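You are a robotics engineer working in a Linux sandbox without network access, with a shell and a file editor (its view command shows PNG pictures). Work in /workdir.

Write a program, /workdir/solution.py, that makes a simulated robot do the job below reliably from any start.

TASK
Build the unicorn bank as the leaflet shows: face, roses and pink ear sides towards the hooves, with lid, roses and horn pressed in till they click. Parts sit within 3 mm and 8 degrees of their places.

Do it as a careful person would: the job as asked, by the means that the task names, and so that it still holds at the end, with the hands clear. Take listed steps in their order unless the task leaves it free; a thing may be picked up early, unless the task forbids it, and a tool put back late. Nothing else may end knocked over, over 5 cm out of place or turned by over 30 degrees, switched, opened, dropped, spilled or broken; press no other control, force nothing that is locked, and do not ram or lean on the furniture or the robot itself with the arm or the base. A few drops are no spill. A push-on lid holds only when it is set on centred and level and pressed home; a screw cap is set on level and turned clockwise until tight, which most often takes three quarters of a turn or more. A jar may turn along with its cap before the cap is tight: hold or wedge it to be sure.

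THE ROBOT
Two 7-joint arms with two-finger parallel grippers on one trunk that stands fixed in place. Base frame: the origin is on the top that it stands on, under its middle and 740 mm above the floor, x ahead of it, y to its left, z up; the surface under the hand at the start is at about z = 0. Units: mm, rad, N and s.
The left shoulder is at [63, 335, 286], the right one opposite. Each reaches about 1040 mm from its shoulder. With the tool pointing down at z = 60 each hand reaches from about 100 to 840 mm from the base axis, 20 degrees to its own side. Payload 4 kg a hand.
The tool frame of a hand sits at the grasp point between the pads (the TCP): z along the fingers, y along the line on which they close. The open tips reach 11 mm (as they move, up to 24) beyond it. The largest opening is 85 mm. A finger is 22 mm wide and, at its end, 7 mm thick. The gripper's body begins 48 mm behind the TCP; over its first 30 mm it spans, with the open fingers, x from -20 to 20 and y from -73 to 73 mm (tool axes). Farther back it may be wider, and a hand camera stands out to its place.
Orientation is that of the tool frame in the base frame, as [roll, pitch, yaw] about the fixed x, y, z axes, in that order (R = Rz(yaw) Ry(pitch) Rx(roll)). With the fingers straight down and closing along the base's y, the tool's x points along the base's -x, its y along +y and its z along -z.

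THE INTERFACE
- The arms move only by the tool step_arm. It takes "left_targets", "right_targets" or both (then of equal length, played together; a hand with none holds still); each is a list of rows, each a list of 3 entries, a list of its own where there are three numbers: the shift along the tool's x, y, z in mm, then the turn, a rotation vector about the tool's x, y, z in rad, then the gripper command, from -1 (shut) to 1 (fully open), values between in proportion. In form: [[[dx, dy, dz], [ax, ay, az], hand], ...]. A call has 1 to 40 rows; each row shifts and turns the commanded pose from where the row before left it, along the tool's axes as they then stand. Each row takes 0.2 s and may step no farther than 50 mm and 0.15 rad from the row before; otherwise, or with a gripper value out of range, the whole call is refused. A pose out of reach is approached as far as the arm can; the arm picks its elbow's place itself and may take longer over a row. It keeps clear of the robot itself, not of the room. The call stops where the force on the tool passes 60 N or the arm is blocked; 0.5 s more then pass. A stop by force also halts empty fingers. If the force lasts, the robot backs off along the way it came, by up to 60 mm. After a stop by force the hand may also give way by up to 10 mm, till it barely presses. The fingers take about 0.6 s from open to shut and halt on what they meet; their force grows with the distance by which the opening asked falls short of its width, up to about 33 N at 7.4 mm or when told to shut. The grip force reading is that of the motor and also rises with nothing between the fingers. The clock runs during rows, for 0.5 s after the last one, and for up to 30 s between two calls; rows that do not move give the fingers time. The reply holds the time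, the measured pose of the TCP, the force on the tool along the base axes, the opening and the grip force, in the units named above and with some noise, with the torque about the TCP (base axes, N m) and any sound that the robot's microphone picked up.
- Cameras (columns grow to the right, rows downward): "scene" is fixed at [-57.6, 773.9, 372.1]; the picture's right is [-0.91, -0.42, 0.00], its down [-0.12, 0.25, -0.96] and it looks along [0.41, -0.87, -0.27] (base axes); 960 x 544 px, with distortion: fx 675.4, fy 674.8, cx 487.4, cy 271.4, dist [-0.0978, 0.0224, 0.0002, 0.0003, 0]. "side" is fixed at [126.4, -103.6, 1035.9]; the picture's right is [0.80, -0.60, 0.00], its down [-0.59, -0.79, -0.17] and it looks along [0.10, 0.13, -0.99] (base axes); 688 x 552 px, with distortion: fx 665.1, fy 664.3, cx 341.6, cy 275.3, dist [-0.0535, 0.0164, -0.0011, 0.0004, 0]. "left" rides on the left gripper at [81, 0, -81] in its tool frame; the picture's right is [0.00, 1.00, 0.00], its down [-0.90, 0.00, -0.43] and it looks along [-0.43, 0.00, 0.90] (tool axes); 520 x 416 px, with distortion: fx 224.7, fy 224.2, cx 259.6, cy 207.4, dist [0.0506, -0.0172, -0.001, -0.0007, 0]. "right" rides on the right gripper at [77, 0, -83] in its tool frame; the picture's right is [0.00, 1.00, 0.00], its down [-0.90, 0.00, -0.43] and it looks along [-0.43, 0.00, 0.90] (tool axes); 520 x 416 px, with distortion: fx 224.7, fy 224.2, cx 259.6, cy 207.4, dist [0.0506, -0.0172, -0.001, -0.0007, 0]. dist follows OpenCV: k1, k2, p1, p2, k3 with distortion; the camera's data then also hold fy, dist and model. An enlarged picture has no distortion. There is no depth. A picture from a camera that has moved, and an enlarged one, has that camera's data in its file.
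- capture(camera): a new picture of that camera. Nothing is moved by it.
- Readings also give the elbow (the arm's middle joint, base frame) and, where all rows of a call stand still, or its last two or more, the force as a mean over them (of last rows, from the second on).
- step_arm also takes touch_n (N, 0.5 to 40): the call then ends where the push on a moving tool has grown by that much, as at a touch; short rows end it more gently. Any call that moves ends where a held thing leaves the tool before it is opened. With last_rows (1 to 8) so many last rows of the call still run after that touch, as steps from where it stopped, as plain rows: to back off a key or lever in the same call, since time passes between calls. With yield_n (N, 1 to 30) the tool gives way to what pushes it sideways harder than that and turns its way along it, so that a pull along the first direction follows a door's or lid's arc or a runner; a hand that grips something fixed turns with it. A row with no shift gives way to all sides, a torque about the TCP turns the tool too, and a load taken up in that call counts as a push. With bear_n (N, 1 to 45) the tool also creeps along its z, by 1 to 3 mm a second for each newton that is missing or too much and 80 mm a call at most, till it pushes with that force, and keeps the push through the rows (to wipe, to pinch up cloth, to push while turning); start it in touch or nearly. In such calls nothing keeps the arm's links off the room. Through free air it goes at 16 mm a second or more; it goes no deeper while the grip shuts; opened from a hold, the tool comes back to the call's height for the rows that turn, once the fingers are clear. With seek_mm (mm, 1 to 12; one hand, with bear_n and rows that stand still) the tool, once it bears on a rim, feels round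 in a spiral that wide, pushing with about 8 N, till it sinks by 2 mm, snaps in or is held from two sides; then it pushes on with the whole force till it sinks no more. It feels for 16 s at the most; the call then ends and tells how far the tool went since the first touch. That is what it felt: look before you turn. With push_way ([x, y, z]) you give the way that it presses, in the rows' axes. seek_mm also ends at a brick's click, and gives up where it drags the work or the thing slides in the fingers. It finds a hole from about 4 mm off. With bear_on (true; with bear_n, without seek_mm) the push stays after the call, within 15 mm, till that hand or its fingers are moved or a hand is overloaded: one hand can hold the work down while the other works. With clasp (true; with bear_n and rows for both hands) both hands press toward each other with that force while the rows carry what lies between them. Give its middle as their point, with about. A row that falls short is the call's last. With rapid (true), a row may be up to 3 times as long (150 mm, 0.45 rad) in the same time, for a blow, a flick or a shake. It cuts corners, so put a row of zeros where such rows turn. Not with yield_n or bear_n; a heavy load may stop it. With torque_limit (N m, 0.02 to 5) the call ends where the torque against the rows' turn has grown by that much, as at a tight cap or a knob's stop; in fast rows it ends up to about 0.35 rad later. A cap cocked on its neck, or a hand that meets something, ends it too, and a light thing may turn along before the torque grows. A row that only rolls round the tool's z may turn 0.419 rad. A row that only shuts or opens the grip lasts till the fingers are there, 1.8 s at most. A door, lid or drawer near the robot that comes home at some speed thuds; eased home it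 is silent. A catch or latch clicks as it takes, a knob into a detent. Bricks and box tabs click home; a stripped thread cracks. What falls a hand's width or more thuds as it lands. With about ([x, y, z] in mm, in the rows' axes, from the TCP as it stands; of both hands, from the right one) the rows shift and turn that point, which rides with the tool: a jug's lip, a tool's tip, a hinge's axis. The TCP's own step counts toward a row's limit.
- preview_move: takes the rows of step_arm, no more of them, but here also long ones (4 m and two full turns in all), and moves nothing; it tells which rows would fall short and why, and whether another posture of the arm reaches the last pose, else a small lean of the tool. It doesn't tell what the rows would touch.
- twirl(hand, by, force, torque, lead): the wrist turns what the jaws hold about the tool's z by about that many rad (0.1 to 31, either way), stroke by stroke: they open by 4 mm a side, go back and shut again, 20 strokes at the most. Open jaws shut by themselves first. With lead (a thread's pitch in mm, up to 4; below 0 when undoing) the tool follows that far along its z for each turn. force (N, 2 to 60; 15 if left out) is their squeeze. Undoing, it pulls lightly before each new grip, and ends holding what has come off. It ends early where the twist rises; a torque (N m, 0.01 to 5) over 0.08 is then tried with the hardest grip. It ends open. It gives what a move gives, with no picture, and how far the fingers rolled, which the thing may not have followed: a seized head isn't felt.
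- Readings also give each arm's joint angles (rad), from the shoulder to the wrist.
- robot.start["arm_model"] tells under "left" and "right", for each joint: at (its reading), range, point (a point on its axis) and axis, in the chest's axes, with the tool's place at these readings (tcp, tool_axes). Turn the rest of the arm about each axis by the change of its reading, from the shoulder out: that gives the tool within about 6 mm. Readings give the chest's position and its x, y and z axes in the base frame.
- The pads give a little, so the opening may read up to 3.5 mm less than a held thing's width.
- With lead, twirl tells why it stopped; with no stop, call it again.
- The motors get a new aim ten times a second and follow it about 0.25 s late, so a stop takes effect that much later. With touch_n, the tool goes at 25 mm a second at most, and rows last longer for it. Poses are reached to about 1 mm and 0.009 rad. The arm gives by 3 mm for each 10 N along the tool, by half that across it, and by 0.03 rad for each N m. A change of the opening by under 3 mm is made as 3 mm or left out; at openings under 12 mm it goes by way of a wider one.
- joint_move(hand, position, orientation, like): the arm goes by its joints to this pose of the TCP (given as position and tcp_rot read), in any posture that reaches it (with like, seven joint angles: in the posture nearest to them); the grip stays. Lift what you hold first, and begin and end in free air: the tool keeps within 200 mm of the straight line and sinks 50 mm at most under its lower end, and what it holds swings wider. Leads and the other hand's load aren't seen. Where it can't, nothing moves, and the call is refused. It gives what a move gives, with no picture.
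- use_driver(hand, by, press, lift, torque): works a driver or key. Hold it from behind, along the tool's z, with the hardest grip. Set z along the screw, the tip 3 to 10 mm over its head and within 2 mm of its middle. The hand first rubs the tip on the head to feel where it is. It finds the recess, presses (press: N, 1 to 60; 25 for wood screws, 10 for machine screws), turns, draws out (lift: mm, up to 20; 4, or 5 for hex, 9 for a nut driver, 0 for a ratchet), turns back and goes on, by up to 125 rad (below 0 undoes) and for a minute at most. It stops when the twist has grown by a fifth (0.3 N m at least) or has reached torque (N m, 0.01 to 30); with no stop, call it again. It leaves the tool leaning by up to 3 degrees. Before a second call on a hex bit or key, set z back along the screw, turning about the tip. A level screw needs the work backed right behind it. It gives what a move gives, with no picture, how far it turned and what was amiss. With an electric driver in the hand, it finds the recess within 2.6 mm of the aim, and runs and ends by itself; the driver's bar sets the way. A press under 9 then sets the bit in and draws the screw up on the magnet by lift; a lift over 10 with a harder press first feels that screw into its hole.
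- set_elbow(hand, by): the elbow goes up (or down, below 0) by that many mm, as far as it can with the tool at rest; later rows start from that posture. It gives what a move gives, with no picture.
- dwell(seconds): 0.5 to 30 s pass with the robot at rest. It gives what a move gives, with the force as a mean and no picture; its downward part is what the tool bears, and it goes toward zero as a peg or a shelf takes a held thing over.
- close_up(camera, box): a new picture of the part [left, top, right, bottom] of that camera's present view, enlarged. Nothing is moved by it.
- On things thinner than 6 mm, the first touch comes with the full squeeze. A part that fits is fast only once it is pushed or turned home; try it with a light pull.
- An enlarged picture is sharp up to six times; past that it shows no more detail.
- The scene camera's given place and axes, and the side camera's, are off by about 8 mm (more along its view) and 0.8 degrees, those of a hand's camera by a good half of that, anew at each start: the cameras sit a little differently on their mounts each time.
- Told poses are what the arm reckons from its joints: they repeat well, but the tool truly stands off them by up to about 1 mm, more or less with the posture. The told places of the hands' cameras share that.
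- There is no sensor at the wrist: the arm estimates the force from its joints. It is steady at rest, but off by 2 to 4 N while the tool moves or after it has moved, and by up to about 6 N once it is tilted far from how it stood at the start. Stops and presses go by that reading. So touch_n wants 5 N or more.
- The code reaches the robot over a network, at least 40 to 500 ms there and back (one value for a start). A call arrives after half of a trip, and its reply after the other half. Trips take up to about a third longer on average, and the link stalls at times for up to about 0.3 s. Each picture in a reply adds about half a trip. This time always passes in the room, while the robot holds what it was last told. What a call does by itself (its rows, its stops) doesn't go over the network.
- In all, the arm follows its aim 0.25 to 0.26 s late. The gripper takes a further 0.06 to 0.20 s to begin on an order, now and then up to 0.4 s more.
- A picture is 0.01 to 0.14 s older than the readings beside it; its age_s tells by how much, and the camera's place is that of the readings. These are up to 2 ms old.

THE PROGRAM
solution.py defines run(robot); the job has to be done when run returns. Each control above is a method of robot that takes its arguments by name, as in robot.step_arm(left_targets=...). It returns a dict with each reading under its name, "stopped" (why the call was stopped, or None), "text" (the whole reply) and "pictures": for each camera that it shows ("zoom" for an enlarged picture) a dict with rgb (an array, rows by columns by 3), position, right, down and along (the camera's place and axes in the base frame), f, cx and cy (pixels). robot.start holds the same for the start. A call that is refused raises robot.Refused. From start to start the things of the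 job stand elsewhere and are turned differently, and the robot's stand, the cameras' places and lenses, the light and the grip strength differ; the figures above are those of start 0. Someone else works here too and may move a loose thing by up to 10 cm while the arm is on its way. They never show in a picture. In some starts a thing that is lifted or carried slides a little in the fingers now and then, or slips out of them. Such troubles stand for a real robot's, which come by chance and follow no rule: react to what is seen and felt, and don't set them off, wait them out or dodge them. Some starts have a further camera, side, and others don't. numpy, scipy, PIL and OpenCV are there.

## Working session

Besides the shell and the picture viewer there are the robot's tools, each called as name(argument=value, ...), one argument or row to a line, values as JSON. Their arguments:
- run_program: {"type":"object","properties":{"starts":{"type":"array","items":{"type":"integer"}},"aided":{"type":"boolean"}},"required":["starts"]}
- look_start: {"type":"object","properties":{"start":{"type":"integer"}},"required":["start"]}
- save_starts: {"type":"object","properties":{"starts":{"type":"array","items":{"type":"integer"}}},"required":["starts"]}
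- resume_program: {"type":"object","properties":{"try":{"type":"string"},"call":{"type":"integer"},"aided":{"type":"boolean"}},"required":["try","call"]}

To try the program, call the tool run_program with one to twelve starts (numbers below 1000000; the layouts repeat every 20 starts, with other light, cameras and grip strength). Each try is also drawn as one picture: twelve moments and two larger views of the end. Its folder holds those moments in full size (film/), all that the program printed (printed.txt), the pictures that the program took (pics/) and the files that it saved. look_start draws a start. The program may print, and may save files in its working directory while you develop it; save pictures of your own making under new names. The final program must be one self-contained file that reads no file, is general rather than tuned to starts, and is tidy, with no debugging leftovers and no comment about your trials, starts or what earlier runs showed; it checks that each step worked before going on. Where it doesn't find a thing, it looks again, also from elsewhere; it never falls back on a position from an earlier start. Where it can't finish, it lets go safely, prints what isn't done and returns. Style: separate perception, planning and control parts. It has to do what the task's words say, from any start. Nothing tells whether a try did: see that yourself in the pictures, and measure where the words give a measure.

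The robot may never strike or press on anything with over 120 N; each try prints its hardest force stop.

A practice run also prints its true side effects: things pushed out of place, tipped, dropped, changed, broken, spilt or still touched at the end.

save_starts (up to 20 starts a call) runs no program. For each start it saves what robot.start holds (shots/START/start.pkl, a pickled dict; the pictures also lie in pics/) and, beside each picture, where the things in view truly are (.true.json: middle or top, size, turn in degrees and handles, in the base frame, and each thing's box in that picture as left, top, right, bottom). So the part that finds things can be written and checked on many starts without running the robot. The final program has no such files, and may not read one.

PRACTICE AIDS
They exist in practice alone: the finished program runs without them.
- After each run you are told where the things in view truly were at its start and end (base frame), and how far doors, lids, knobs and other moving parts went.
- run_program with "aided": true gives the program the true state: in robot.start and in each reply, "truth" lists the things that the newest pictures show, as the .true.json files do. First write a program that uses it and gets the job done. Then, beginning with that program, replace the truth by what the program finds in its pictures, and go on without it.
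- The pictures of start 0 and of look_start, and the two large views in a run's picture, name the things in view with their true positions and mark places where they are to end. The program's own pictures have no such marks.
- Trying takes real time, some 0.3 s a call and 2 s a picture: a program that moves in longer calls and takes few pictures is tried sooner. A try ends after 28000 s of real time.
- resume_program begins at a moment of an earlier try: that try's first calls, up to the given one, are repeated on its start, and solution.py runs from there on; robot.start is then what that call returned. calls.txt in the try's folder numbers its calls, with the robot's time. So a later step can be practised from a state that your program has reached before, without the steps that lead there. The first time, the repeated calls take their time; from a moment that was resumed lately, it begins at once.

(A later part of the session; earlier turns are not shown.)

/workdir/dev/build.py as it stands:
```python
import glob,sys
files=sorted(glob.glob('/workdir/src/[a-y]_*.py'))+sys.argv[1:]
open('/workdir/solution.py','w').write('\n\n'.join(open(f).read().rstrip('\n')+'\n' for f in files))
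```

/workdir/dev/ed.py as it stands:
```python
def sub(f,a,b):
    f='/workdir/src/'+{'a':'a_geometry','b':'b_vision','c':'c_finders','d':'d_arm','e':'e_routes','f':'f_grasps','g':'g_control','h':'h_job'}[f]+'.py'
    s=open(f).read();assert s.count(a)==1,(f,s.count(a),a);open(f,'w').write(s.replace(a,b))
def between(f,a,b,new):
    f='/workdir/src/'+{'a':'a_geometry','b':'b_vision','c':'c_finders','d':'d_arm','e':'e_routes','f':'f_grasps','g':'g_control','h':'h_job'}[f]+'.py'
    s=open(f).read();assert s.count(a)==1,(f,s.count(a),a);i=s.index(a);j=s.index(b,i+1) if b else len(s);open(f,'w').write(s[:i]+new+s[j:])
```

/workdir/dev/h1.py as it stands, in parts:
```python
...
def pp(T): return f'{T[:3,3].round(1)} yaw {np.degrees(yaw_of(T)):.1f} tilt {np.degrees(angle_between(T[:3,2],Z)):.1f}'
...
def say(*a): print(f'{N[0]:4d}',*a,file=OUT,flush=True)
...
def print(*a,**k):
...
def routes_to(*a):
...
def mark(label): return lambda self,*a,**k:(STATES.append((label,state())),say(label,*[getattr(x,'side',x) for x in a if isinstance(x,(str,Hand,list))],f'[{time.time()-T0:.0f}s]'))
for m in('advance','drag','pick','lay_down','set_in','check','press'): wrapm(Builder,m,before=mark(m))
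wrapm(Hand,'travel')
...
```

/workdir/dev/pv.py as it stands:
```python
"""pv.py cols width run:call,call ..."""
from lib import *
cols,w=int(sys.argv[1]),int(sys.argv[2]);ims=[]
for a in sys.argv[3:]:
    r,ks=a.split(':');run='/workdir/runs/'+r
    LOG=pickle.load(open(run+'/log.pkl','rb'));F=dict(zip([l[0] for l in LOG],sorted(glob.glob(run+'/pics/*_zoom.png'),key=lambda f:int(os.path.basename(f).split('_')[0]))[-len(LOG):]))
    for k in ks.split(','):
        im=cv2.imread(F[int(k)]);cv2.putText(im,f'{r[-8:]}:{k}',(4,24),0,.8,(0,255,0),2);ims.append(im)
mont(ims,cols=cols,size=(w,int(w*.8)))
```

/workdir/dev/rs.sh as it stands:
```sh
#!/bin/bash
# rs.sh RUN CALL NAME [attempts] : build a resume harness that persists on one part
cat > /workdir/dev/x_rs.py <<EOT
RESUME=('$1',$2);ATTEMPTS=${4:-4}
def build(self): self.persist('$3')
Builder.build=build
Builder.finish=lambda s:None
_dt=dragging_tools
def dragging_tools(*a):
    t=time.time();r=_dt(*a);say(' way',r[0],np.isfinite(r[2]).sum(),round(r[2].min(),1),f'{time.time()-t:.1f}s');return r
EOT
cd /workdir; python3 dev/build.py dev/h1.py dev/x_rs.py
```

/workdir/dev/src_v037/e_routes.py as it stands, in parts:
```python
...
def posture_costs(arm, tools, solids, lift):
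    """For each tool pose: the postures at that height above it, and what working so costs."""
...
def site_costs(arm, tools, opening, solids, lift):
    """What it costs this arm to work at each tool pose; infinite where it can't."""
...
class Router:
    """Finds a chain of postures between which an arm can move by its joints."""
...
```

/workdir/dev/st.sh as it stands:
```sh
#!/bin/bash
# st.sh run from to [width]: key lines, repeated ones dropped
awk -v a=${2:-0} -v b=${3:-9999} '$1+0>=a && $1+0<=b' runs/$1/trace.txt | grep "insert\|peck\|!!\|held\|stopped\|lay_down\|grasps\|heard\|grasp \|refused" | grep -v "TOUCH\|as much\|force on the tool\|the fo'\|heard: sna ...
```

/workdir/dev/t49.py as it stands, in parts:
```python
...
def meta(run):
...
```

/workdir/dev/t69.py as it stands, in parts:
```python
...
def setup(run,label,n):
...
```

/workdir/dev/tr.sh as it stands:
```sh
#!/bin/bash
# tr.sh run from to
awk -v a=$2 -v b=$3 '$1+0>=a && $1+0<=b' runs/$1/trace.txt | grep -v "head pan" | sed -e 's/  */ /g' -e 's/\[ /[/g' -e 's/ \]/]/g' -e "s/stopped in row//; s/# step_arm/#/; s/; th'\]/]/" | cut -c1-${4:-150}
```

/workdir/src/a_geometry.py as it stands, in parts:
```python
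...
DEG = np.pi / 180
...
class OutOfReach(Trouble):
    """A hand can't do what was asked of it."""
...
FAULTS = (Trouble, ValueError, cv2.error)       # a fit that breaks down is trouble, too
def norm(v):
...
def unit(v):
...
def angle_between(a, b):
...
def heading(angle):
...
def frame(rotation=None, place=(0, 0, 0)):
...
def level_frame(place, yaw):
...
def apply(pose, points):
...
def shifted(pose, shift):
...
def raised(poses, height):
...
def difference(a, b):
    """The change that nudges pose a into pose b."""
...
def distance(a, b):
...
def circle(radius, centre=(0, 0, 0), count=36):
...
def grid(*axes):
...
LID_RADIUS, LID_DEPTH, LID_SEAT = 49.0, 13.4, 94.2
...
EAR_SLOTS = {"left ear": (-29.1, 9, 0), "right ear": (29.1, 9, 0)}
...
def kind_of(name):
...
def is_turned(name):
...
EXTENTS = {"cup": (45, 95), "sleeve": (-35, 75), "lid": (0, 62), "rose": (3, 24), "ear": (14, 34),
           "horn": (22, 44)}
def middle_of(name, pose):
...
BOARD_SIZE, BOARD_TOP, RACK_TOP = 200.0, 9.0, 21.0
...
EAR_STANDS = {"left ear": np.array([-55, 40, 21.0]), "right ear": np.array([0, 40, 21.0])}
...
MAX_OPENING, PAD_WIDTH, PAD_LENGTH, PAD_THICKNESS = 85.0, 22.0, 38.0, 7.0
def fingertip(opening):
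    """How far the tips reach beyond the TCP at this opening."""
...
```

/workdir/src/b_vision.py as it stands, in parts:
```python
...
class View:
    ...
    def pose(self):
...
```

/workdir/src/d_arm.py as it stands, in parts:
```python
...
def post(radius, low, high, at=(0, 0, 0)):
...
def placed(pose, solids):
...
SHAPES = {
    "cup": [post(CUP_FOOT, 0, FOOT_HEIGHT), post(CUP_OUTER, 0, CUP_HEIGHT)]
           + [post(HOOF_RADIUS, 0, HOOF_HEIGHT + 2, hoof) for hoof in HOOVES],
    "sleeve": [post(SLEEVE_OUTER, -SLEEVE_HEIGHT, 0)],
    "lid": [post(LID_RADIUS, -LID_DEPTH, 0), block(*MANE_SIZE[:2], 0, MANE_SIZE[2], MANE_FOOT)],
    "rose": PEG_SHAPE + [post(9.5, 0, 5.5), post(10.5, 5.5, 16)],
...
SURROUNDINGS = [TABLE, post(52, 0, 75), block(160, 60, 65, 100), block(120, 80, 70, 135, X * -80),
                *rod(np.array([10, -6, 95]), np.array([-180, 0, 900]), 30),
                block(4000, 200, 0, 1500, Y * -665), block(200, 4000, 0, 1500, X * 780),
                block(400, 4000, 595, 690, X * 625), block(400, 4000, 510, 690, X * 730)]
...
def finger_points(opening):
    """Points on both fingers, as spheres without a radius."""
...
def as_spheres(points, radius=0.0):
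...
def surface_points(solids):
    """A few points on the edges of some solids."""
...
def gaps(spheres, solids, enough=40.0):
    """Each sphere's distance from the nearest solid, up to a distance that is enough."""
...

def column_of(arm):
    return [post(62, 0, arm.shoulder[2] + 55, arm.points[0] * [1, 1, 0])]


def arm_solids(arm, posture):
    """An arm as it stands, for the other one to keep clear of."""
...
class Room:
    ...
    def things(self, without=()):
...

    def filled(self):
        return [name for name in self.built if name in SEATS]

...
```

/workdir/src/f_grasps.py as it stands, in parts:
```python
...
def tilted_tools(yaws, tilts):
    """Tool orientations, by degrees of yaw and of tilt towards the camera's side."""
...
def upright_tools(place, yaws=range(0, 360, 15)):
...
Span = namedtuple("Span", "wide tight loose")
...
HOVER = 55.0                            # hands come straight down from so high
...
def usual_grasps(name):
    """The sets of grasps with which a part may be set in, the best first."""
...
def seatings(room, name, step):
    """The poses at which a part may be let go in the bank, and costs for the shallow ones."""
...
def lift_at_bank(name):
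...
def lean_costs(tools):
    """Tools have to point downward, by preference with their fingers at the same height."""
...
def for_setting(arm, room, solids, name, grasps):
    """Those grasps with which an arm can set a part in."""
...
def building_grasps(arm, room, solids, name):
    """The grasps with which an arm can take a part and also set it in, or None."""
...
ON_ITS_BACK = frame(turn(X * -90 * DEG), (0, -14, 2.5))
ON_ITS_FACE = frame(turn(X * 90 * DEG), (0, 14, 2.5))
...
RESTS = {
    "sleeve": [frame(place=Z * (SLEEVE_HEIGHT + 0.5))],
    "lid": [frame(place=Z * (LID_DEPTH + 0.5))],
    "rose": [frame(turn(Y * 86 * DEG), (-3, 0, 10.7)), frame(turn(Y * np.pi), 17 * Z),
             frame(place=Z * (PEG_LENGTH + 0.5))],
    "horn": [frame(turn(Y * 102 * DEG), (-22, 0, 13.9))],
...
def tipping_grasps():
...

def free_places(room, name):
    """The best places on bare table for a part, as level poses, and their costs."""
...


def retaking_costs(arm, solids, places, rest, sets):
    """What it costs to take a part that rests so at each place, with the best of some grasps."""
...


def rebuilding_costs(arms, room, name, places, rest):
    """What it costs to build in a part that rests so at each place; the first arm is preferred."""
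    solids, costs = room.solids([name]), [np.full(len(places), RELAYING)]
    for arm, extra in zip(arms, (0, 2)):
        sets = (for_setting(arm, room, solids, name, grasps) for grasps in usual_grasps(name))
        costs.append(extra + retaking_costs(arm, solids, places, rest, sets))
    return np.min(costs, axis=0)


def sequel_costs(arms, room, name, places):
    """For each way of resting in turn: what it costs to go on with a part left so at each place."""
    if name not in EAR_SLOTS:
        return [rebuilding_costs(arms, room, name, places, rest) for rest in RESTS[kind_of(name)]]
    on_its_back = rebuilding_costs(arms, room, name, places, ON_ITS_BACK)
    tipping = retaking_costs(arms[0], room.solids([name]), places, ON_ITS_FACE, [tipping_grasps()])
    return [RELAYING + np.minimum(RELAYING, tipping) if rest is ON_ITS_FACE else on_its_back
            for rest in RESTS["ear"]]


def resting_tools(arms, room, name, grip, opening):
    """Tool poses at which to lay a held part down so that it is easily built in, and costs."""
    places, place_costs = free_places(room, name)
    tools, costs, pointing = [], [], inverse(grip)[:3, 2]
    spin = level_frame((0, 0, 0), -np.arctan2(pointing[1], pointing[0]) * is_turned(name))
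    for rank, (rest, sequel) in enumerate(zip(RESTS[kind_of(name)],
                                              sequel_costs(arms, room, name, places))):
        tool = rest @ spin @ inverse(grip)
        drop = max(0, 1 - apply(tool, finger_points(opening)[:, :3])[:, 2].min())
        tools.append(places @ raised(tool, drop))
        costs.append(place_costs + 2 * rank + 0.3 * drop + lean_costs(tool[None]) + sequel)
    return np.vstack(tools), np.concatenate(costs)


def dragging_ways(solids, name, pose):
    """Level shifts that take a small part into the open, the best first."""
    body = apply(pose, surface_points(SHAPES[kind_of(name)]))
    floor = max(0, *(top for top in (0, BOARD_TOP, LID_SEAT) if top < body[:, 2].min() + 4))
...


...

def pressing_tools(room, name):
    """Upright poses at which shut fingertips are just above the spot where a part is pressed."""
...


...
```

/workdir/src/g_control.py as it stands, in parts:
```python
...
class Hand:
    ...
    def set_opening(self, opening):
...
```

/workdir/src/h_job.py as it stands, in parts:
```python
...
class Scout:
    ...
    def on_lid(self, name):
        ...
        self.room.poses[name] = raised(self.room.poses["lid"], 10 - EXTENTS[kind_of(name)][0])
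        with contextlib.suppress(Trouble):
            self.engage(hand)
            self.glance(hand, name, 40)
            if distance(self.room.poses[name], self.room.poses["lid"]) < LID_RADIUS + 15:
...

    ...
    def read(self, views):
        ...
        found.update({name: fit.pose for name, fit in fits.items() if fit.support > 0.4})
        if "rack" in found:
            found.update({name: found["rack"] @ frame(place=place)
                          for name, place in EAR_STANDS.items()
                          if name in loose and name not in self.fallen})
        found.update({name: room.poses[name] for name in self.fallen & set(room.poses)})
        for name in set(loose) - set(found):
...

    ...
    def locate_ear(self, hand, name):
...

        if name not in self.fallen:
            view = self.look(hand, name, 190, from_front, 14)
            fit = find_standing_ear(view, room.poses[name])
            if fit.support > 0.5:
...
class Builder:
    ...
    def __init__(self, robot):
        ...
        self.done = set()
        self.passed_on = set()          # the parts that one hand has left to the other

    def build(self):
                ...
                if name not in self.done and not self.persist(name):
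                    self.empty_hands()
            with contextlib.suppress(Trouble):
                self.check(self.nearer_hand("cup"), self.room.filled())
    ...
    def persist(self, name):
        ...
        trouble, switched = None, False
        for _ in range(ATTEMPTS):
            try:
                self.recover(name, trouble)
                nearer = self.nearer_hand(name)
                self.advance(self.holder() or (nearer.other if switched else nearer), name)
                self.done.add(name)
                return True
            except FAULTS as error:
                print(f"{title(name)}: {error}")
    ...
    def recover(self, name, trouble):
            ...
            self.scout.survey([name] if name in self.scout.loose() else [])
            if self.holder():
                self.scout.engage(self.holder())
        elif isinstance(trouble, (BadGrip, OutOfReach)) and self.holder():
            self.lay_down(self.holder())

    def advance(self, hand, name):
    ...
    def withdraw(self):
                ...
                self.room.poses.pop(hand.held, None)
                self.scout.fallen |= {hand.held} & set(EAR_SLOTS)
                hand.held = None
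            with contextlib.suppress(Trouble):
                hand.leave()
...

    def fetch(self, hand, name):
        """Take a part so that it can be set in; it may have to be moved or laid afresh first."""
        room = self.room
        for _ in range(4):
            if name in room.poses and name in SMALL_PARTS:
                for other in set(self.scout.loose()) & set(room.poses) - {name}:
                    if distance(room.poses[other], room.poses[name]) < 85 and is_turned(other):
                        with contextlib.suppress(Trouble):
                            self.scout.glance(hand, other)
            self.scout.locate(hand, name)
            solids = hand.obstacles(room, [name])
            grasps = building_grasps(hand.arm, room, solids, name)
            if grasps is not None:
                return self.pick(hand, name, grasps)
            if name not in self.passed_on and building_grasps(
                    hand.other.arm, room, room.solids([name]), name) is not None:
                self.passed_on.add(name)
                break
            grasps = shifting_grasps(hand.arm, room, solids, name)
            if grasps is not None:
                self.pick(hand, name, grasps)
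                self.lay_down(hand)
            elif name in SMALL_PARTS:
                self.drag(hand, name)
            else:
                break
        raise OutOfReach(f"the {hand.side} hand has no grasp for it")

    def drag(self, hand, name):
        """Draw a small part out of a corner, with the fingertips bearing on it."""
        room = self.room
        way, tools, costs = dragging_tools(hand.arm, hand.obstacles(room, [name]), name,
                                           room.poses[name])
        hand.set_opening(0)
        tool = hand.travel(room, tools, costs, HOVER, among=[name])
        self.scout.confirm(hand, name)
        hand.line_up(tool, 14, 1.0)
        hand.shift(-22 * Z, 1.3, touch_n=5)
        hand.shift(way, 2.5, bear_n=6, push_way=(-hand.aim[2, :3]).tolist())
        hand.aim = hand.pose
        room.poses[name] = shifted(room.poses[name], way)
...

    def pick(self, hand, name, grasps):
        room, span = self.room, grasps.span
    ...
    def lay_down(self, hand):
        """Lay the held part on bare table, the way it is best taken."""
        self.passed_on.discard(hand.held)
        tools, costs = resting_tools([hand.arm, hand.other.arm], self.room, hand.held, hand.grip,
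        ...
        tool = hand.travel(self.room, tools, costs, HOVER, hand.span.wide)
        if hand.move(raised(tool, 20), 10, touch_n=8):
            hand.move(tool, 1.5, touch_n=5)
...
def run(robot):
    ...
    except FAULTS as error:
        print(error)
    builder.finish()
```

```bash
cd /workdir; rm -rf dev/src_v046; cp -r src dev/src_v046; cd dev; python3 - <<'E'
from ed import *
# an ear that has slipped back into its stand
sub('h','''        if name not in self.fallen:
            view = self.look(hand, name, 190, from_front, 14)
''','''        if name in self.fallen and distance(room.poses[name], room.stand(name)) < 8:
            self.fallen.remove(name)    # it may have slipped back in
            room.poses[name] = room.stand(name)
        if name not in self.fallen:
            view = self.look(hand, name, 190, from_front, 14)
''')
sub('h','''        if "rack" in found:
            found.update({name: found["rack"] @ frame(place=place)
                          for name, place in EAR_STANDS.items()
                          if name in loose and name not in self.fallen})
''','''        if "rack" in found:
            room.poses["rack"] = found["rack"]
            found.update({name: room.stand(name) for name in EAR_STANDS
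                          if name in loose and name not in self.fallen})
''')
sub('d','''    def filled(self):''','''    def stand(self, ear):
        """The pose at which an ear is supplied."""
        return self.poses["rack"] @ frame(place=EAR_STANDS[ear])

    def filled(self):''')
# where to lay things
between('f','def free_places','def retaking_costs','''def free_places(arm, room, name, tried):
    """The best places on bare table for a part, as level poses, and their costs.

    Those near the places that have been tried count for less.
    """
    places = grid(range(170, 451, 35), range(-455, 561, 35), (0,))
    tools = np.vstack([upright_tools(place + 30 * Z, (0, 90, 180, 270)) for place in places])
    reach = posture_costs(arm, tools, SURROUNDINGS, HOVER)[1].reshape(len(places), -1).min(1)
    spare = gaps(as_spheres(places + 8 * Z, EXTENTS[kind_of(name)][1]), room.things([name]), 45)
    costs = ((45 - spare) / 12 + norm(places - room.poses[name][:3, 3]) / 150
             + np.maximum(0, 240 - norm(places)) / 50
             + sum(3 * (norm((places - place)[:, :2]) < 75) for place in tried))
    costs[(spare < 5) | np.isinf(reach)] = np.inf
    best, yaws = (costs + reach).argsort()[:30], np.arange(0, 360, 30) * DEG
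    return (np.array([level_frame(place, yaw) for place in places[best] for yaw in yaws]),
            costs[best].repeat(len(yaws)))


''')
between('f','def rebuilding_costs','def dragging_ways','''def rebuilding_costs(arms, room, name, places, rest):
    """What it costs to build in a part that rests so at each place; the first arm is preferred."""
    costs = [np.full(len(places), RELAYING)]
    for arm, other, extra in zip(arms, arms[::-1], (0, 2)):
        solids = room.solids([name]) + column_of(other, 15)
        sets = (for_setting(arm, room, solids, name, grasps) for grasps in usual_grasps(name))
        costs.append(extra + retaking_costs(arm, solids, places, rest, sets))
    return np.min(costs, axis=0)


def sequel_costs(arms, room, name, places):
    """For each way of resting in turn: what it costs to go on with a part left so at each place."""
    if name not in EAR_SLOTS:
        return [rebuilding_costs(arms, room, name, places, rest) for rest in RESTS[kind_of(name)]]
    on_its_back = rebuilding_costs(arms, room, name, places, ON_ITS_BACK)
    tipping = retaking_costs(arms[0], room.solids([name]) + column_of(arms[1], 15), places,
                             ON_ITS_FACE, [tipping_grasps()])
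    return [RELAYING + np.minimum(RELAYING, tipping) if rest is ON_ITS_FACE else on_its_back
            for rest in RESTS["ear"]]


def resting_tools(arms, room, name, grip, opening, tried):
    """Tool poses at which to lay a held part down so that it is easily built in, and costs."""
    places, place_costs = free_places(arms[0], room, name, tried)
    tools, costs, pointing = [], [], inverse(grip)[:3, 2]
    spin = level_frame((0, 0, 0), -np.arctan2(pointing[1], pointing[0]) * is_turned(name))
    for rank, (rest, sequel) in enumerate(zip(RESTS[kind_of(name)],
                                              sequel_costs(arms, room, name, places))):
        tool = rest @ spin @ inverse(grip)
        drop = max(0, 1 - apply(tool, finger_points(opening)[:, :3])[:, 2].min())
        tools.append(places @ raised(tool, drop))
        costs.append(place_costs + 2 * rank + 0.3 * drop + lean_costs(tool[None]) + sequel)
    return np.vstack(tools), np.concatenate(costs)


''')
sub('d','''def column_of(arm):
    return [post(62, 0, arm.shoulder[2] + 55, arm.points[0] * [1, 1, 0])]
''','''def column_of(arm, margin=0):
    return [post(62 + margin, 0, arm.shoulder[2] + 55, arm.points[0] * [1, 1, 0])]
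''')
between('f','def dragging_ways','def pressing_tools','''def floor_under(body):
    return max(0, *(top for top in (0, BOARD_TOP, LID_SEAT) if top < body[:, 2].min() + 4))


def sliding_ways(solids, name, pose):
    """Level shifts that take a small part into the open, the best first.

    A rose or the horn should go the way that it points, so that it neither rolls nor jams.
    """
    body = apply(pose, surface_points(SHAPES[kind_of(name)]))
    floor = floor_under(body)
    around = np.vstack([circle(radius, middle_of(name, pose) * [1, 1, 0] + (floor + rise) * Z, 24)
                        for radius, rise in ((12, 2), (24, 2), (36, 2), (50, 30), (70, 50))])
    body[:, 2] = np.maximum(body[:, 2], floor + 2)
    ways = np.array([heading(angle * DEG) * length
                     for angle, length in grid(range(0, 360, 20), (25, 40))])
    paths = as_spheres(body + ways[:, None, None] * np.linspace(0, 1, 9)[:, None, None])
    depths = np.maximum(0, -gaps(paths, solids, 0)).max(2)
    crowded = (gaps(as_spheres(around + ways[:, None]), solids, 1) < 0).mean(1)
    return ways[np.argsort(0.5 * (depths.max(1) - depths[:, 0]) + 12 * crowded + norm(ways) / 60
                           + 0.5 * is_turned(name) * angle_between(ways, pose[:3, 2]))]


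def tools_on(pose, rotations):
    """Tool poses at which shut fingertips are just above an ear."""
    lowest = fingertip(0) * Z - np.sign(rotations[:, 2, :1].round(2)) * PAD_WIDTH / 2 * X
    return np.array([frame(rotation, apply(pose, height * Z) + 3 * Z - rotation @ tip)
                     for height in (14, 4, 24) for rotation, tip in zip(rotations, lowest)])


def tools_behind(name, pose, rotations, way):
    """Tool poses at which shut fingertips stand just behind a rose or the horn, on its way."""
    body, ahead = apply(pose, surface_points(SHAPES[kind_of(name)])), unit(way)
    middle, tools = body.mean(0), []
    for rotation in rotations:
        tips = (finger_points(0)[:, :3] - fingertip(0) * Z) @ rotation.T
        rise = tips[:, 2].min()
        lead = (tips[tips[:, 2] < rise + 22] @ ahead).max() - ((body - middle) @ ahead).min() + 2
        place = (middle - lead * ahead) * [1, 1, 0] + (floor_under(body) + 4 - rise) * Z
        tools.append(frame(rotation, place - rotation @ (fingertip(0) * Z)))
    return np.array(tools)


def sliding_tools(arm, solids, name, pose):
    """A way to slide a small part, the tool poses from which that can be done, and their costs."""
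    rotations = tilted_tools(range(0, 360, 30), (-40, -20, 0, 20, 40))
    for way in sliding_ways(solids, name, pose)[:20]:
        tools = tools_behind(name, pose, rotations, way) if is_turned(name) else \\
            tools_on(pose, rotations)
        stops = [np.array([shifted(tool, shift) for tool in tools])
                 for shift in np.linspace(0 * way, way, 5)]
        costs = (3 * angle_between(tools[:, :3, 2], -Z)
                 + 0.4 * (np.arange(len(tools)) // len(rotations))
                 + np.mean([site_costs(arm, stop, 0, solids, HOVER) for stop in stops], axis=0))
        if np.isfinite(costs).any():
            return way, tools, costs
    raise OutOfReach("there is no way to slide it")


''')
between('h','    def fetch(','    def pick(','''    def fetch(self, hand, name):
        """Take a part so that it can be set in; it may have to be moved or laid afresh first."""
        room = self.room
        for _ in range(4):
            if name in room.poses and name in SMALL_PARTS:
                for other in set(self.scout.loose()) & set(room.poses) - {name}:
                    if distance(room.poses[other], room.poses[name]) < 85 and is_turned(other):
                        with contextlib.suppress(Trouble):
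                            self.scout.glance(hand, other)
            self.scout.locate(hand, name)
            if grasps := self.choose(hand, name, building_grasps):
                return self.pick(hand, name, grasps)
            if grasps := self.choose(hand, name, shifting_grasps):
                self.pick(hand, name, grasps)
                self.lay_down(hand)
            elif name in SMALL_PARTS:
                self.slide(hand, name)
            else:
                break
        raise OutOfReach(f"the {hand.side} hand has no grasp for it")

    def choose(self, hand, name, planner):
        """A planner's grasps for this hand, if any; if only the other has some, it takes over."""
        room = self.room
        grasps = planner(hand.arm, room, hand.obstacles(room, [name]), name)
        if not grasps and (name, planner) not in self.passed_on and planner(
                hand.other.arm, room, room.solids([name]) + column_of(hand.arm, 15), name):
            self.passed_on.add((name, planner))
            raise OutOfReach(f"it is left to the {hand.other.side} hand")
        return grasps

    def slide(self, hand, name):
        """Get a small part out of a corner: an ear is dragged, a rose or the horn is pushed."""
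        room = self.room
        way, tools, costs = sliding_tools(hand.arm, hand.obstacles(room, [name]), name,
                                          room.poses[name])
        hand.set_opening(0)
        tool = hand.travel(room, tools, costs, HOVER, among=[name])
        self.scout.confirm(hand, name)
        hand.line_up(tool, 14, 1.0)
        if is_turned(name):
            hand.shift(-14 * Z, 2, touch_n=6)
            hand.shift(way, 2, touch_n=8)
        else:
            hand.shift(-22 * Z, 1.3, touch_n=5)
            hand.shift(way, 2.5, bear_n=6, push_way=(-hand.aim[2, :3]).tolist())
            hand.aim = hand.pose
        room.poses[name] = shifted(room.poses[name], way)
        hand.leave()

''')
sub('h','''        self.passed_on = set()          # the parts that one hand has left to the other
''','''        self.passed_on = set()          # (name, planner) for what one hand left to the other
        self.rests = {name: [] for name in PARTS}       # where each was to be laid down
''')
between('h','        self.passed_on.discard(hand.held)','        if hand.move(raised(tool, 20)','''        name, wide = hand.held, hand.span.wide
        tools, costs = resting_tools([hand.arm, hand.other.arm], self.room, name, hand.grip, wide,
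                                     self.rests[name])
        self.rests[name].append((tools[costs.argmin()] @ hand.grip)[:3, 3])
        self.passed_on = {entry for entry in self.passed_on if name not in entry}
        tool = hand.travel(self.room, tools, costs, HOVER, wide)
        self.rests[name][-1] = (tool @ hand.grip)[:3, 3]
''')
sub('h','''        self.scout.fallen |= {hand.held} & set(EAR_SLOTS)
        self.let_go(hand, hand.span.wide)
''','''        self.scout.fallen |= {name} & set(EAR_SLOTS)
        self.let_go(hand, wide)
''')
sub('h','''        if self.holder():
            self.scout.engage(self.holder())
            self.lay_down(self.holder())

''','''        for _ in range(ATTEMPTS):
            if self.holder():
                with contextlib.suppress(*FAULTS):
                    self.scout.engage(self.holder())
                    self.lay_down(self.holder())
                self.withdraw()

''')
sub('h','''        with contextlib.suppress(Trouble):
            self.empty_hands()
''','''        self.empty_hands()
''')
E
sed -i "s/'advance','drag','pick'/'advance','slide','pick'/; s/b.span=/b.span=/" h1.py
python3 - <<'E'
import re
s=open('/workdir/dev/rs.sh').read().replace('dragging_tools','sliding_tools');open('/workdir/dev/rs.sh','w').write(s)
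E
sed -i 's/drag/slide/' st.sh er.sh 2>/dev/null
cat > t70.py <<'E'
from t69 import *
for run,n,name,side in(('046_start82',168,'pink',0),('046_start98',431,'horn',0)):
    st,room,arms=setup(run,'lay_down',n)
    h=st['hands'][side];grip,posture,span=h[5],h[7],Span(*h[8]);t=time.time()
    tools,costs=resting_tools(arms,room,name,grip,span.wide,[])
    sol=room.solids([name])+arm_solids(arms[1],st['hands'][1][7])
    tot=costs+site_costs(arms[0],tools,span.wide,sol,HOVER);print(time.time()-t,np.isfinite(tot).sum())
    for i in tot.argsort()[:3]: P=tools[i]@grip;print(i//360,P[:3,3],P[:3,2],costs[i],tot[i])
    room.poses[name]=raised(tools[tot.argmin()]@grip,-1.3)
    print([(lambda b:b and (len(b.costs),b.costs.min()))(building_grasps(a,room,s,name)) for a,s in zip(arms,(sol,room.solids([name])+column_of(arms[0])))])
for run,l,n,name in(('046_start98','drag',369,'horn'),('043_start61','advance',455,'horn'),('046_start82','pick',132,'pink')):
    st,room,arms=setup(run,l,n);print(pp(room.poses[name]),room.poses[name][:3,2])
    for arm in arms:
        t=time.time()
        try: w,T,c=sliding_tools(arm,room.solids([name]),name,room.poses[name]);T=T[c.argmin()];print('  ',w,np.isfinite(c).sum(),c.min().round(1),apply(T,24*Z),T[:3,2],time.time()-t)
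        except OutOfReach as e: print(e)
E
python3 t70.py
```

```text
8.330267667770386 187
0 [ 277.598 -278.5     10.7  ] [-0.864 -0.499  0.07 ] 5.178511330674543 6.417377145364093
0 [ 237.402 -278.5     10.7  ] [ 0.864 -0.499  0.07 ] 5.060501404126418 6.47696730867664
0 [ 272.402 -281.5     10.7  ] [0.864 0.499 0.07 ] 4.685618230645117 6.566092729844967
[(25, np.float64(3.5822782081668207)), None]
21.75882387161255 267
0 [170.   22.   13.9] [-0.    -0.978 -0.208] 11.250693766466094 12.77787757204251
0 [159.     19.053  13.9  ] [ 0.489 -0.847 -0.208] 11.26059213204977 12.822876510568072
0 [450.  398.   13.9] [ 0.     0.978 -0.208] 11.739634111631602 12.95920145892212
[(31, np.float64(7.112157008011202)), None]
[ 215.55 -202.43   21.6 ] yaw 16.7 tilt 101.5 [ 0.213 -0.956 -0.2  ]
   [  6.946 -39.392   0.   ] 10 3.2 [ 212.139 -177.211   16.762] [ 0.171 -0.296 -0.94 ] 0.250011682510376
   [  6.946 -39.392   0.   ] 2 4.3 [ 212.451 -178.979   20.071] [ 0.321 -0.557 -0.766] 0.2068653106689453
[293.62 -70.94  11.39] yaw -40.5 tilt 101.8 [ 0.786 -0.583 -0.205]Traceback (most recent call last):
  File "/workdir/dev/t70.py", line 15, in <module>
    try: w,T,c=sliding_tools(arm,room.solids([name]),name,room.poses[name]);T=T[c.argmin()];print('  ',w,np.isfinite(c).sum(),c.min().round(1),apply(T,24*Z),T[:3,2],time.time()-t)
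               ~~~~~~~~~~~~~^^^^^^^^^^^^^^^^^^^^^^^^^^^^^^^^^^^^^^^^^^^^^^^
  File "/workdir/src/f_grasps.py", line 388, in sliding_tools
    for way in sliding_ways(solids, name, pose)[:20]:
               ~~~~~~~~~~~~^^^^^^^^^^^^^^^^^^^^
  File "/workdir/src/f_grasps.py", line 352, in sliding_ways
    floor = floor_under(body)
  File "/workdir/src/f_grasps.py", line 343, in floor_under
    return max(0, *(top for top in (0, BOARD_TOP, LID_SEAT) if top < body[:, 2].min() + 4))
TypeError: 'int' object is not iterable
```

```bash
cd /workdir/dev; python3 - <<'E'
from ed import *
sub('f','''    return max(0, *(top for top in (0, BOARD_TOP, LID_SEAT) if top < body[:, 2].min() + 4))
''','''    """The height of what a part lies on, given some points round it."""
    return max((top for top in (BOARD_TOP, LID_SEAT) if top < body[:, 2].min() + 7), default=0)
''')
sub('h','''        print(error)
    builder.finish()''','''        print(error)
    finally:
        builder.finish()''')
E
sed -i 's/^for run,n,name,side in((.*/for run,n,name,side in():/' t70.py; python3 t70.py
cat > x18.py <<'E'
def build(self):
    for hand in self.rig.hands: hand.shift(min(0, START_LINE - hand.pose[0, 3]) * X)
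    self.scout.survey(["sleeve", "lid","horn"])
    for name in ('horn','pink','horn','blue'):
        try:
            hand=self.nearer_hand(name);self.prepare(hand)
            self.scout.locate(hand,name);a=self.room.poses[name]
            self.slide(hand,name);b=self.room.poses[name]
            self.scout.locate(hand,name);c=self.room.poses[name]
            say('!! SLID',name,'from',a[:3,3].round(),a[:3,2],'meant',difference(a,b)[:3].round(),'got',difference(a,c)[:3].round(),c[:3,2])
        except Trouble as e:
            print(name,e);self.withdraw();self.scout.survey([name])
Builder.build=build
Builder.finish=lambda s:None
E
cd ..; python3 dev/build.py dev/h1.py dev/x18.py
```

```text
[ 215.55 -202.43   21.6 ] yaw 16.7 tilt 101.5 [ 0.213 -0.956 -0.2  ]
   [  6.946 -39.392   0.   ] 10 3.2 [ 212.139 -177.211   16.762] [ 0.171 -0.296 -0.94 ] 0.4593980312347412
   [  6.946 -39.392   0.   ] 2 4.3 [ 212.451 -178.979   20.071] [ 0.321 -0.557 -0.766] 0.405137300491333
[293.62 -70.94  11.39] yaw -40.5 tilt 101.8 [ 0.786 -0.583 -0.205]
   [ 37.588 -13.681   0.   ] 6 2.9 [266.13  -67.915   7.762] [ 0.171  0.296 -0.94 ] 2.964428663253784
   [-40.   0.   0.] 5 4.0 [358.218 -84.646   7.762] [ 0.     0.342 -0.94 ] 2.933375120162964
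[139.96 -21.99   9.64] yaw 5.9 tilt 86.4 [-0.623  0.779  0.063]
   [-12.5    21.651   0.   ] 22 1.5 [153.77 -46.71   4.  ] [ 0.  0. -1.] 0.18098998069763184
   [-12.5    21.651   0.   ] 16 1.8 [152.779 -44.994   4.   ] [ 0.  0. -1.] 0.19104838371276855
```

run_program(
  starts=[98,81,85,89],
  aided=true,
)

```text
start 98: the program ran to its end; ended at 290 s after 96 calls; force stops 0; side effects: none; picture: runs/047_start98/film.png
truly, at the start (base frame, mm): bank cup middle [305.0, 34.0, 45.0], turned -75.0 degrees; face sleeve middle [384.0, 205.0, 50.0], turned 101.0 degrees; foam ear middle [314.0, -110.0, 35.0], turned -76.0 degrees; foam ear middle [328.0, -163.0, 35.0], turned -76.0 degrees; maned bank lid middle [251.0, 211.0, 28.0], turned -81.0 degrees; peg rose middle [437.0, -31.0, 10.0], turned -73.0 degrees; peg rose middle [181.0, -198.0, 10.0], turned -161.0 degrees; peg rose middle [457.0, -233.0, 10.0], turned 75.0 degrees; peg horn middle [221.0, -225.0, 17.0], turned -116.0 degrees; bank second parts board middle [289.0, -173.0, 11.0], turned -76.0 degrees; leaflet middle [596.0, 22.0, 133.0], turned -95.0 degrees; bank first parts board middle [287.0, 260.0, 5.0], turned -81.0 degrees
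truly, at the end (base frame, mm): bank cup middle [305.0, 34.0, 45.0], turned -75.0 degrees; face sleeve middle [384.0, 205.0, 50.0], turned 101.0 degrees; foam ear middle [314.0, -110.0, 35.0], turned -76.0 degrees; foam ear middle [328.0, -163.0, 35.0], turned -76.0 degrees; maned bank lid middle [251.0, 211.0, 28.0], turned -81.0 degrees; peg rose middle [419.0, -37.0, 10.0], turned -87.0 degrees; peg rose middle [178.0, -187.0, 10.0], turned -157.0 degrees; peg rose middle [457.0, -233.0, 10.0], turned 75.0 degrees; peg horn middle [225.0, -261.0, 17.0], turned -124.0 degrees; leaflet middle [596.0, 22.0, 133.0], turned -95.0 degrees; bank second parts board middle [289.0, -173.0, 11.0], turned -76.0 degrees; bank first parts board middle [287.0, 260.0, 5.0], turned -81.0 degrees

start 81: the program ran to its end; ended at 264 s after 94 calls; force stops 0; side effects: none; picture: runs/047_start81/film.png
truly, at the start (base frame, mm): bank cup middle [320.0, -22.0, 45.0], turned -87.0 degrees; face sleeve middle [432.0, 310.0, 47.0], turned 62.0 degrees; foam ear middle [365.0, -200.0, 35.0], turned -90.0 degrees; foam ear middle [365.0, -255.0, 35.0], turned -90.0 degrees; maned bank lid middle [216.0, 209.0, 27.0], turned 157.0 degrees; peg rose middle [181.0, -289.0, 10.0], turned -20.0 degrees; peg rose middle [247.0, -298.0, 19.0], turned 14.0 degrees; peg rose middle [270.0, -136.0, 10.0], turned 5.0 degrees; peg horn middle [217.0, -248.0, 14.0], turned 178.0 degrees; leaflet middle [580.0, -84.0, 133.0], turned -100.0 degrees; bank first parts board middle [326.0, 194.0, 5.0], turned -86.0 degrees; bank second parts board middle [325.0, -255.0, 11.0], turned -90.0 degrees
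truly, at the end (base frame, mm): bank cup middle [320.0, -22.0, 45.0], turned -87.0 degrees; face sleeve middle [432.0, 310.0, 47.0], turned 62.0 degrees; foam ear middle [365.0, -201.0, 35.0], turned -90.0 degrees; foam ear middle [365.0, -256.0, 35.0], turned -90.0 degrees; maned bank lid middle [216.0, 209.0, 27.0], turned 157.0 degrees; peg rose middle [172.0, -297.0, 10.0], turned -24.0 degrees; peg rose middle [248.0, -326.0, 19.0], turned 29.0 degrees; peg rose middle [270.0, -136.0, 10.0], turned 5.0 degrees; peg horn middle [214.0, -262.0, 14.0], turned -106.0 degrees; bank second parts board middle [325.0, -256.0, 11.0], turned -90.0 degrees; leaflet middle [580.0, -84.0, 133.0], turned -100.0 degrees

start 85: the program ran to its end; ended at 299 s after 105 calls; force stops 0; side effects: none; picture: runs/047_start85/film.png
truly, at the start (base frame, mm): bank cup middle [263.0, -57.0, 45.0], turned -83.0 degrees; face sleeve middle [284.0, 222.0, 52.0], turned -93.0 degrees; foam ear middle [302.0, -203.0, 35.0], turned -95.0 degrees; foam ear middle [297.0, -257.0, 35.0], turned -95.0 degrees; maned bank lid middle [124.0, 122.0, 26.0], turned -134.0 degrees; peg rose middle [397.0, -288.0, 10.0], turned -173.0 degrees; peg rose middle [363.0, -107.0, 10.0], turned 162.0 degrees; peg rose middle [373.0, -223.0, 11.0], turned -92.0 degrees; peg horn middle [131.0, -96.0, 8.0], turned 78.0 degrees; leaflet middle [512.0, -29.0, 133.0], turned -89.0 degrees; bank first parts board middle [238.0, 182.0, 5.0], turned -93.0 degrees; bank second parts board middle [257.0, -254.0, 11.0], turned -95.0 degrees
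truly, at the end (base frame, mm): bank cup middle [263.0, -57.0, 45.0], turned -83.0 degrees; face sleeve middle [284.0, 222.0, 52.0], turned -93.0 degrees; foam ear middle [302.0, -203.0, 35.0], turned -95.0 degrees; foam ear middle [297.0, -257.0, 35.0], turned -95.0 degrees; maned bank lid middle [124.0, 122.0, 26.0], turned -134.0 degrees; peg rose middle [403.0, -306.0, 10.0], turned -164.0 degrees; peg rose middle [370.0, -89.0, 10.0], turned 167.0 degrees; peg rose middle [373.0, -223.0, 11.0], turned -92.0 degrees; peg horn middle [131.0, -96.0, 8.0], turned 78.0 degrees; bank second parts board middle [257.0, -254.0, 11.0], turned -95.0 degrees; leaflet middle [512.0, -29.0, 133.0], turned -89.0 degrees

start 89: the program ran to its end; ended at 271 s after 96 calls; force stops 0; side effects: none; picture: runs/047_start89/film.png
truly, at the start (base frame, mm): bank cup middle [356.0, 20.0, 45.0], turned -91.0 degrees; face sleeve middle [444.0, 365.0, 48.0], turned -46.0 degrees; foam ear middle [338.0, -111.0, 35.0], turned -86.0 degrees; foam ear middle [343.0, -166.0, 35.0], turned -86.0 degrees; maned bank lid middle [372.0, 200.0, 28.0], turned -56.0 degrees; peg rose middle [460.0, -136.0, 10.0], turned -85.0 degrees; peg rose middle [187.0, -152.0, 10.0], turned 16.0 degrees; peg rose middle [197.0, -271.0, 10.0], turned -7.0 degrees; peg horn middle [155.0, -79.0, 8.0], turned -153.0 degrees; bank second parts board middle [303.0, -169.0, 11.0], turned -86.0 degrees; leaflet middle [614.0, 21.0, 133.0], turned -93.0 degrees; bank first parts board middle [322.0, 277.0, 5.0], turned -117.0 degrees
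truly, at the end (base frame, mm): bank cup middle [356.0, 20.0, 45.0], turned -91.0 degrees; face sleeve middle [444.0, 365.0, 48.0], turned -46.0 degrees; foam ear middle [338.0, -111.0, 35.0], turned -86.0 degrees; foam ear middle [343.0, -166.0, 35.0], turned -86.0 degrees; maned bank lid middle [372.0, 200.0, 28.0], turned -56.0 degrees; peg rose middle [450.0, -149.0, 10.0], turned -90.0 degrees; peg rose middle [177.0, -180.0, 10.0], turned 0.0 degrees; peg rose middle [197.0, -271.0, 10.0], turned -7.0 degrees; peg horn middle [120.0, -92.0, 8.0], turned 163.0 degrees; bank second parts board middle [303.0, -169.0, 11.0], turned -86.0 degrees; leaflet middle [614.0, 21.0, 133.0], turned -93.0 degrees; bank first parts board middle [322.0, 277.0, 5.0], turned -117.0 degrees
```

```bash
cd /workdir; grep -h "!!\|TOUCH\|thud" runs/047_start*/trace.txt | cut -c1-190
```

```text
  32 !! horn there is no way to slide it
  62 !! SLID pink from [ 246. -296.   19.] [ 0.24 -0.97  0.08] meant [  7. -40.   0.] got [  1. -27.  -0.] [ 0.49 -0.87  0.08]
  78 !! SLID horn from [ 193. -243.   10.] [ 0.96 -0.24  0.17] meant [ -4. -26.   0.] got [ -3. -14.   0.] [ 0.97 -0.19  0.13]
  94 !! SLID blue from [ 182. -287.    9.] [-0.34 -0.94  0.08] meant [-24.  -8.   0.] got [-8. -8.  0.] [-0.4  -0.91  0.09]
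  38 !! horn the horn has moved
  68 !! SLID pink from [ 363. -109.   10.] [0.31 0.95 0.07] meant [ 4. 24. -0.] got [ 7. 18. -1.] [0.23 0.97 0.09]
  76 !! horn the horn has moved
 105 !! SLID blue from [ 396. -285.   10.] [ 0.34 -0.94  0.07] meant [  5. -25.   0.] got [  6. -19.  -0.] [ 0.47 -0.88  0.09]
  46 !! SLID horn from [176. -67.  13.] [-0.87 -0.45 -0.2 ] meant [-24.  -9.   0.] got [-17.  -8.  -0.] [-0.86 -0.46 -0.2 ]
  62 !! SLID pink from [ 186. -149.   10.] [ 0.29 -0.95  0.08] meant [ -7. -39.  -0.] got [ -9. -28.  -0.] [-0.06 -0.99  0.08]
  80 !! SLID horn from [159. -75.  13.] [-0.86 -0.46 -0.2 ] meant [-23.  -9.  -0.] got [-17.  -9.  -0.] [-0.92 -0.35 -0.2 ]
  96 !! SLID blue from [ 463. -135.    9.] [-0.99 -0.09  0.07] meant [-19. -17.  -0.] got [-10. -13.  -0.] [-0.99 -0.06  0.08]
  46 !! SLID horn from [ 216. -203.   21.] [ 0.21 -0.96 -0.2 ] meant [  5. -25.   0.] got [  4. -17.   0.] [ 0.16 -0.97 -0.2 ]
  62 !! SLID pink from [ 181. -200.    9.] [-0.32  0.95  0.07] meant [-4. 24.  0.] got [-2. 10. -0.] [-0.39  0.92  0.08]
  78 !! SLID horn from [ 220. -220.   21.] [ 0.16 -0.97 -0.2 ] meant [  5. -25.   0.] got [  3. -18.   0.] [ 0.07 -0.98 -0.2 ]
  96 !! SLID blue from [439. -30.  10.] [-0.95 -0.29  0.14] meant [-24.  -9.   0.] got [-18.  -7.   0.] [-1.   -0.06  0.06]
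```

```bash
cd /workdir; dev/tr.sh 047_start85 28 40 | cut -c1-170; cd dev; python3 pv.py 3 520 047_start85:38,76 2>&1 | tail -1
```

```text
 28 fit lid [125.3 119.5 10.8] yaw -133.8 tilt 10.0 1.0 [-0.4 2.4 9.7]
 30 fit lid [122.2 121.1 11.2] yaw -133.8 tilt 10.0 1.0 [2.8 0.9 9.2]
 30 fit lid [124.7 121.6 20.4] yaw -133.9 tilt 10.0 1 [0.3 0.3 0.]
 33 fit horn [106.8 -95.9 10.9] yaw 13.0 tilt 101.3 [0.98 -0. -0.2] 0.78 [0.4 0. 1.8]
 35 fit horn [106.9 -95.9 12.6] yaw 7.2 tilt 101.7 [0.98 -0. -0.2] 0.68 [0.3 0. 0.4]
 35 slide right horn [152s]
 37 grasp [9.9 -1.45 -29.32] point [0.98 -0.13 -0.14] cam [-0.14 0.02 -0.99] tilt 20
 38 !! horn the horn has moved
 38 survey ['horn'] [164s]
```

View /workdir/dev/v.png

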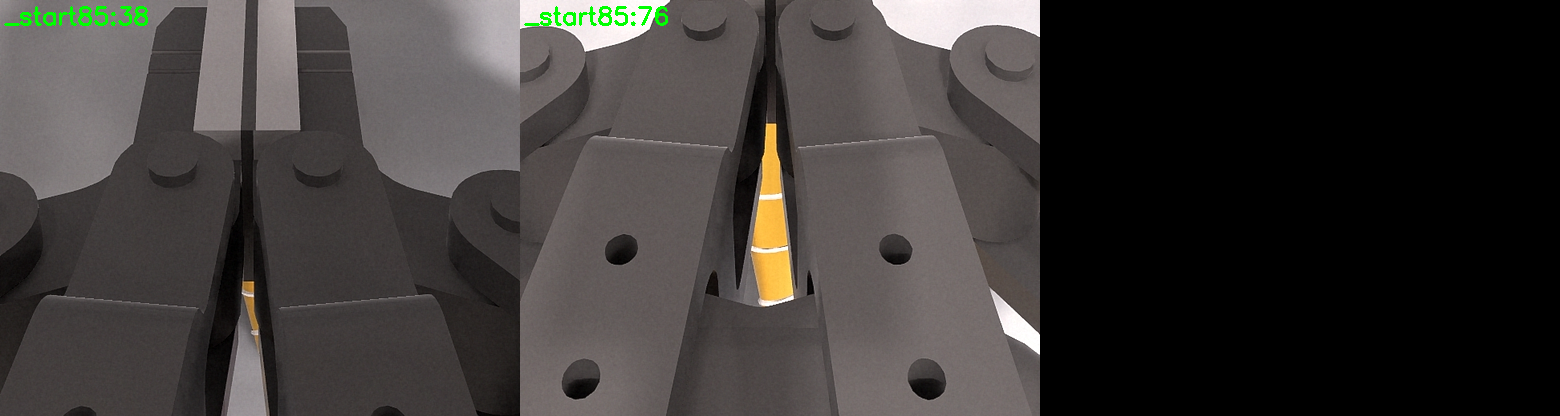

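```bash
cd /workdir/dev; python3 - <<'E'
from ed import *
sub('h','''        self.scout.confirm(hand, name)
        hand.line_up(tool, 14, 1.0)
        if is_turned(name):
            hand.shift(-14 * Z, 2, touch_n=6)
            hand.shift(way, 2, touch_n=8)
        else:
            hand.shift(-22''','''        if is_turned(name):
            hand.line_up(tool, 20, 1.0)
            hand.shift(-20 * Z, 2, touch_n=6)
            hand.shift(way, 2, touch_n=8)
        else:
            self.scout.confirm(hand, name)
            hand.line_up(tool, 14, 1.0)
            hand.shift(-22''')
sub('f','grid(range(0, 360, 20), (25, 40))','grid(range(0, 360, 20), (30, 45))')
E
cat > t71.py <<'E'
from t69 import *
for run in sorted(os.path.basename(r) for r in glob.glob('/workdir/runs/04[36]_start*')):
    out=[]
    for l,st in meta(run)[3]:
        if l!='set_in': continue
        side=0 if st['hands'][0][4] else 1;h=st['hands'][side];name=h[4]
        if name not in('sleeve','lid'): continue
        _,room,arms=setup(run,l,st['n']);arm=arms[side];grip,posture,span=h[5],h[7],Span(*h[8])
        sol=room.solids([name])+arm_solids(arms[1-side],st['hands'][1-side][7])
        router=Router(arm,sol,8,surface_points(placed(grip,SHAPES[name])))
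        poses,costs=seatings(room,name,10)
        r=next(routes_to(router,posture,poses@inverse(grip),costs,span.loose,lift_at_bank(name),sol),None)
        if r is None: out.append(f'{name} none');continue
        P=np.vstack([np.linspace(a,b,15) for a,b in zip([posture]+r[1],r[1])]);T=arm.place(P)[0]@grip
        tilt=np.degrees(angle_between(T[:,:3,2],Z))
        out.append(f'{name} {side} legs {len(r[1])} tilt {tilt.max():3.0f} z {T[:,2,3].max():3.0f} len {norm(np.diff(T[:,:3,3],axis=0)).sum():4.0f} dq {np.abs(P[-1]-P[0]).max():.1f}')
    print(run,' | '.join(out))
E
python3 t71.py
```

```text
043_start60 sleeve 0 legs 1 tilt   1 z 230 len  261 dq 4.3 | sleeve 0 legs 1 tilt   4 z 370 len  291 dq 0.7 | lid 0 legs 1 tilt   5 z 158 len  294 dq 1.0
043_start61 sleeve 0 legs 1 tilt   6 z 230 len  382 dq 1.5 | lid 0 legs 1 tilt  14 z 158 len  327 dq 1.1
043_start64 sleeve 0 legs 1 tilt   1 z 230 len  487 dq 2.0 | lid 0 legs 2 tilt   8 z 158 len  199 dq 1.3
043_start65 sleeve 0 legs 1 tilt   0 z 230 len  268 dq 0.9 | lid 0 legs 1 tilt  10 z 158 len  248 dq 0.7
043_start66 sleeve 0 legs 1 tilt   7 z 230 len  388 dq 3.3 | lid 0 legs 2 tilt   6 z 158 len  277 dq 1.0
043_start69 sleeve 0 legs 1 tilt   6 z 230 len  372 dq 0.7 | sleeve 0 legs 1 tilt   3 z 371 len  301 dq 1.6 | lid 0 legs 2 tilt   1 z 168 len  222 dq 0.4
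043_start70 sleeve 0 legs 2 tilt   7 z 230 len  303 dq 3.5 | sleeve 0 legs 2 tilt   4 z 230 len  546 dq 1.0 | lid 1 legs 1 tilt   0 z 158 len  252 dq 2.7
043_start71 sleeve 0 legs 1 tilt   6 z 230 len  369 dq 1.6 | lid 0 legs 2 tilt   1 z 158 len  264 dq 0.8
043_start73 sleeve 0 legs 1 tilt   8 z 230 len  404 dq 4.0 | lid 0 legs 2 tilt  54 z 207 len  335 dq 5.1
043_start75 sleeve 0 legs 1 tilt   6 z 230 len  450 dq 3.6 | lid 1 legs 1 tilt  11 z 158 len  268 dq 2.6
043_start77 sleeve 0 legs 2 tilt   8 z 243 len  500 dq 0.8 | lid 0 legs 2 tilt   6 z 158 len  333 dq 0.9
043_start79 sleeve 0 legs 1 tilt   8 z 230 len  347 dq 2.8 | lid 0 legs 1 tilt   7 z 158 len  207 dq 1.3
046_start81 sleeve 0 legs 1 tilt   6 z 230 len  378 dq 1.5 | lid 0 legs 1 tilt  14 z 158 len  325 dq 1.1
046_start82 sleeve 0 legs 2 tilt  10 z 230 len  363 dq 3.5 | lid 1 legs 2 tilt  22 z 158 len  226 dq 2.2
046_start83 sleeve 0 legs 2 tilt  10 z 270 len  237 dq 1.8 | lid 0 legs 1 tilt   3 z 158 len  327 dq 1.3
046_start87 sleeve 0 legs 1 tilt   2 z 230 len  344 dq 1.0 | lid 0 legs 2 tilt  27 z 158 len  335 dq 5.2
046_start88 sleeve 0 legs 1 tilt   7 z 230 len  457 dq 3.4 | lid 0 legs 2 tilt   2 z 158 len  254 dq 0.6
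046_start89 sleeve 0 legs 1 tilt   6 z 230 len  376 dq 0.7 | lid 0 legs 2 tilt   1 z 158 len  246 dq 0.5
046_start92 sleeve 0 legs 1 tilt   7 z 230 len  357 dq 1.0 | sleeve 0 legs 1 tilt   5 z 369 len  343 dq 2.3 | lid 0 legs 1 tilt   7 z 158 len  281 dq 1.0
046_start93 sleeve 0 legs 1 tilt   8 z 230 len  410 dq 4.0 | lid 0 legs 2 tilt  26 z 161 len  208 dq 5.0
046_start94 sleeve 0 legs 1 tilt   0 z 230 len  234 dq 1.1 | lid 0 legs 1 tilt   1 z 158 len  273 dq 0.9 | lid 0 legs 1 tilt   1 z 158 len  459 dq 1.1
046_start96 sleeve 0 legs 1 tilt   7 z 230 len  339 dq 0.5 | sleeve 0 legs 1 tilt   0 z 230 len  268 dq 0.7 | lid 0 legs 1 tilt  15 z 158 len  260 dq 1.3
046_start97 sleeve 0 legs 2 tilt   8 z 243 len  500 dq 0.8 | lid 0 legs 2 tilt  85 z 161 len  299 dq 5.4
046_start98 sleeve 0 legs 1 tilt   9 z 230 len  232 dq 2.8 | lid 0 legs 2 tilt   0 z 158 len  238 dq 0.7
```

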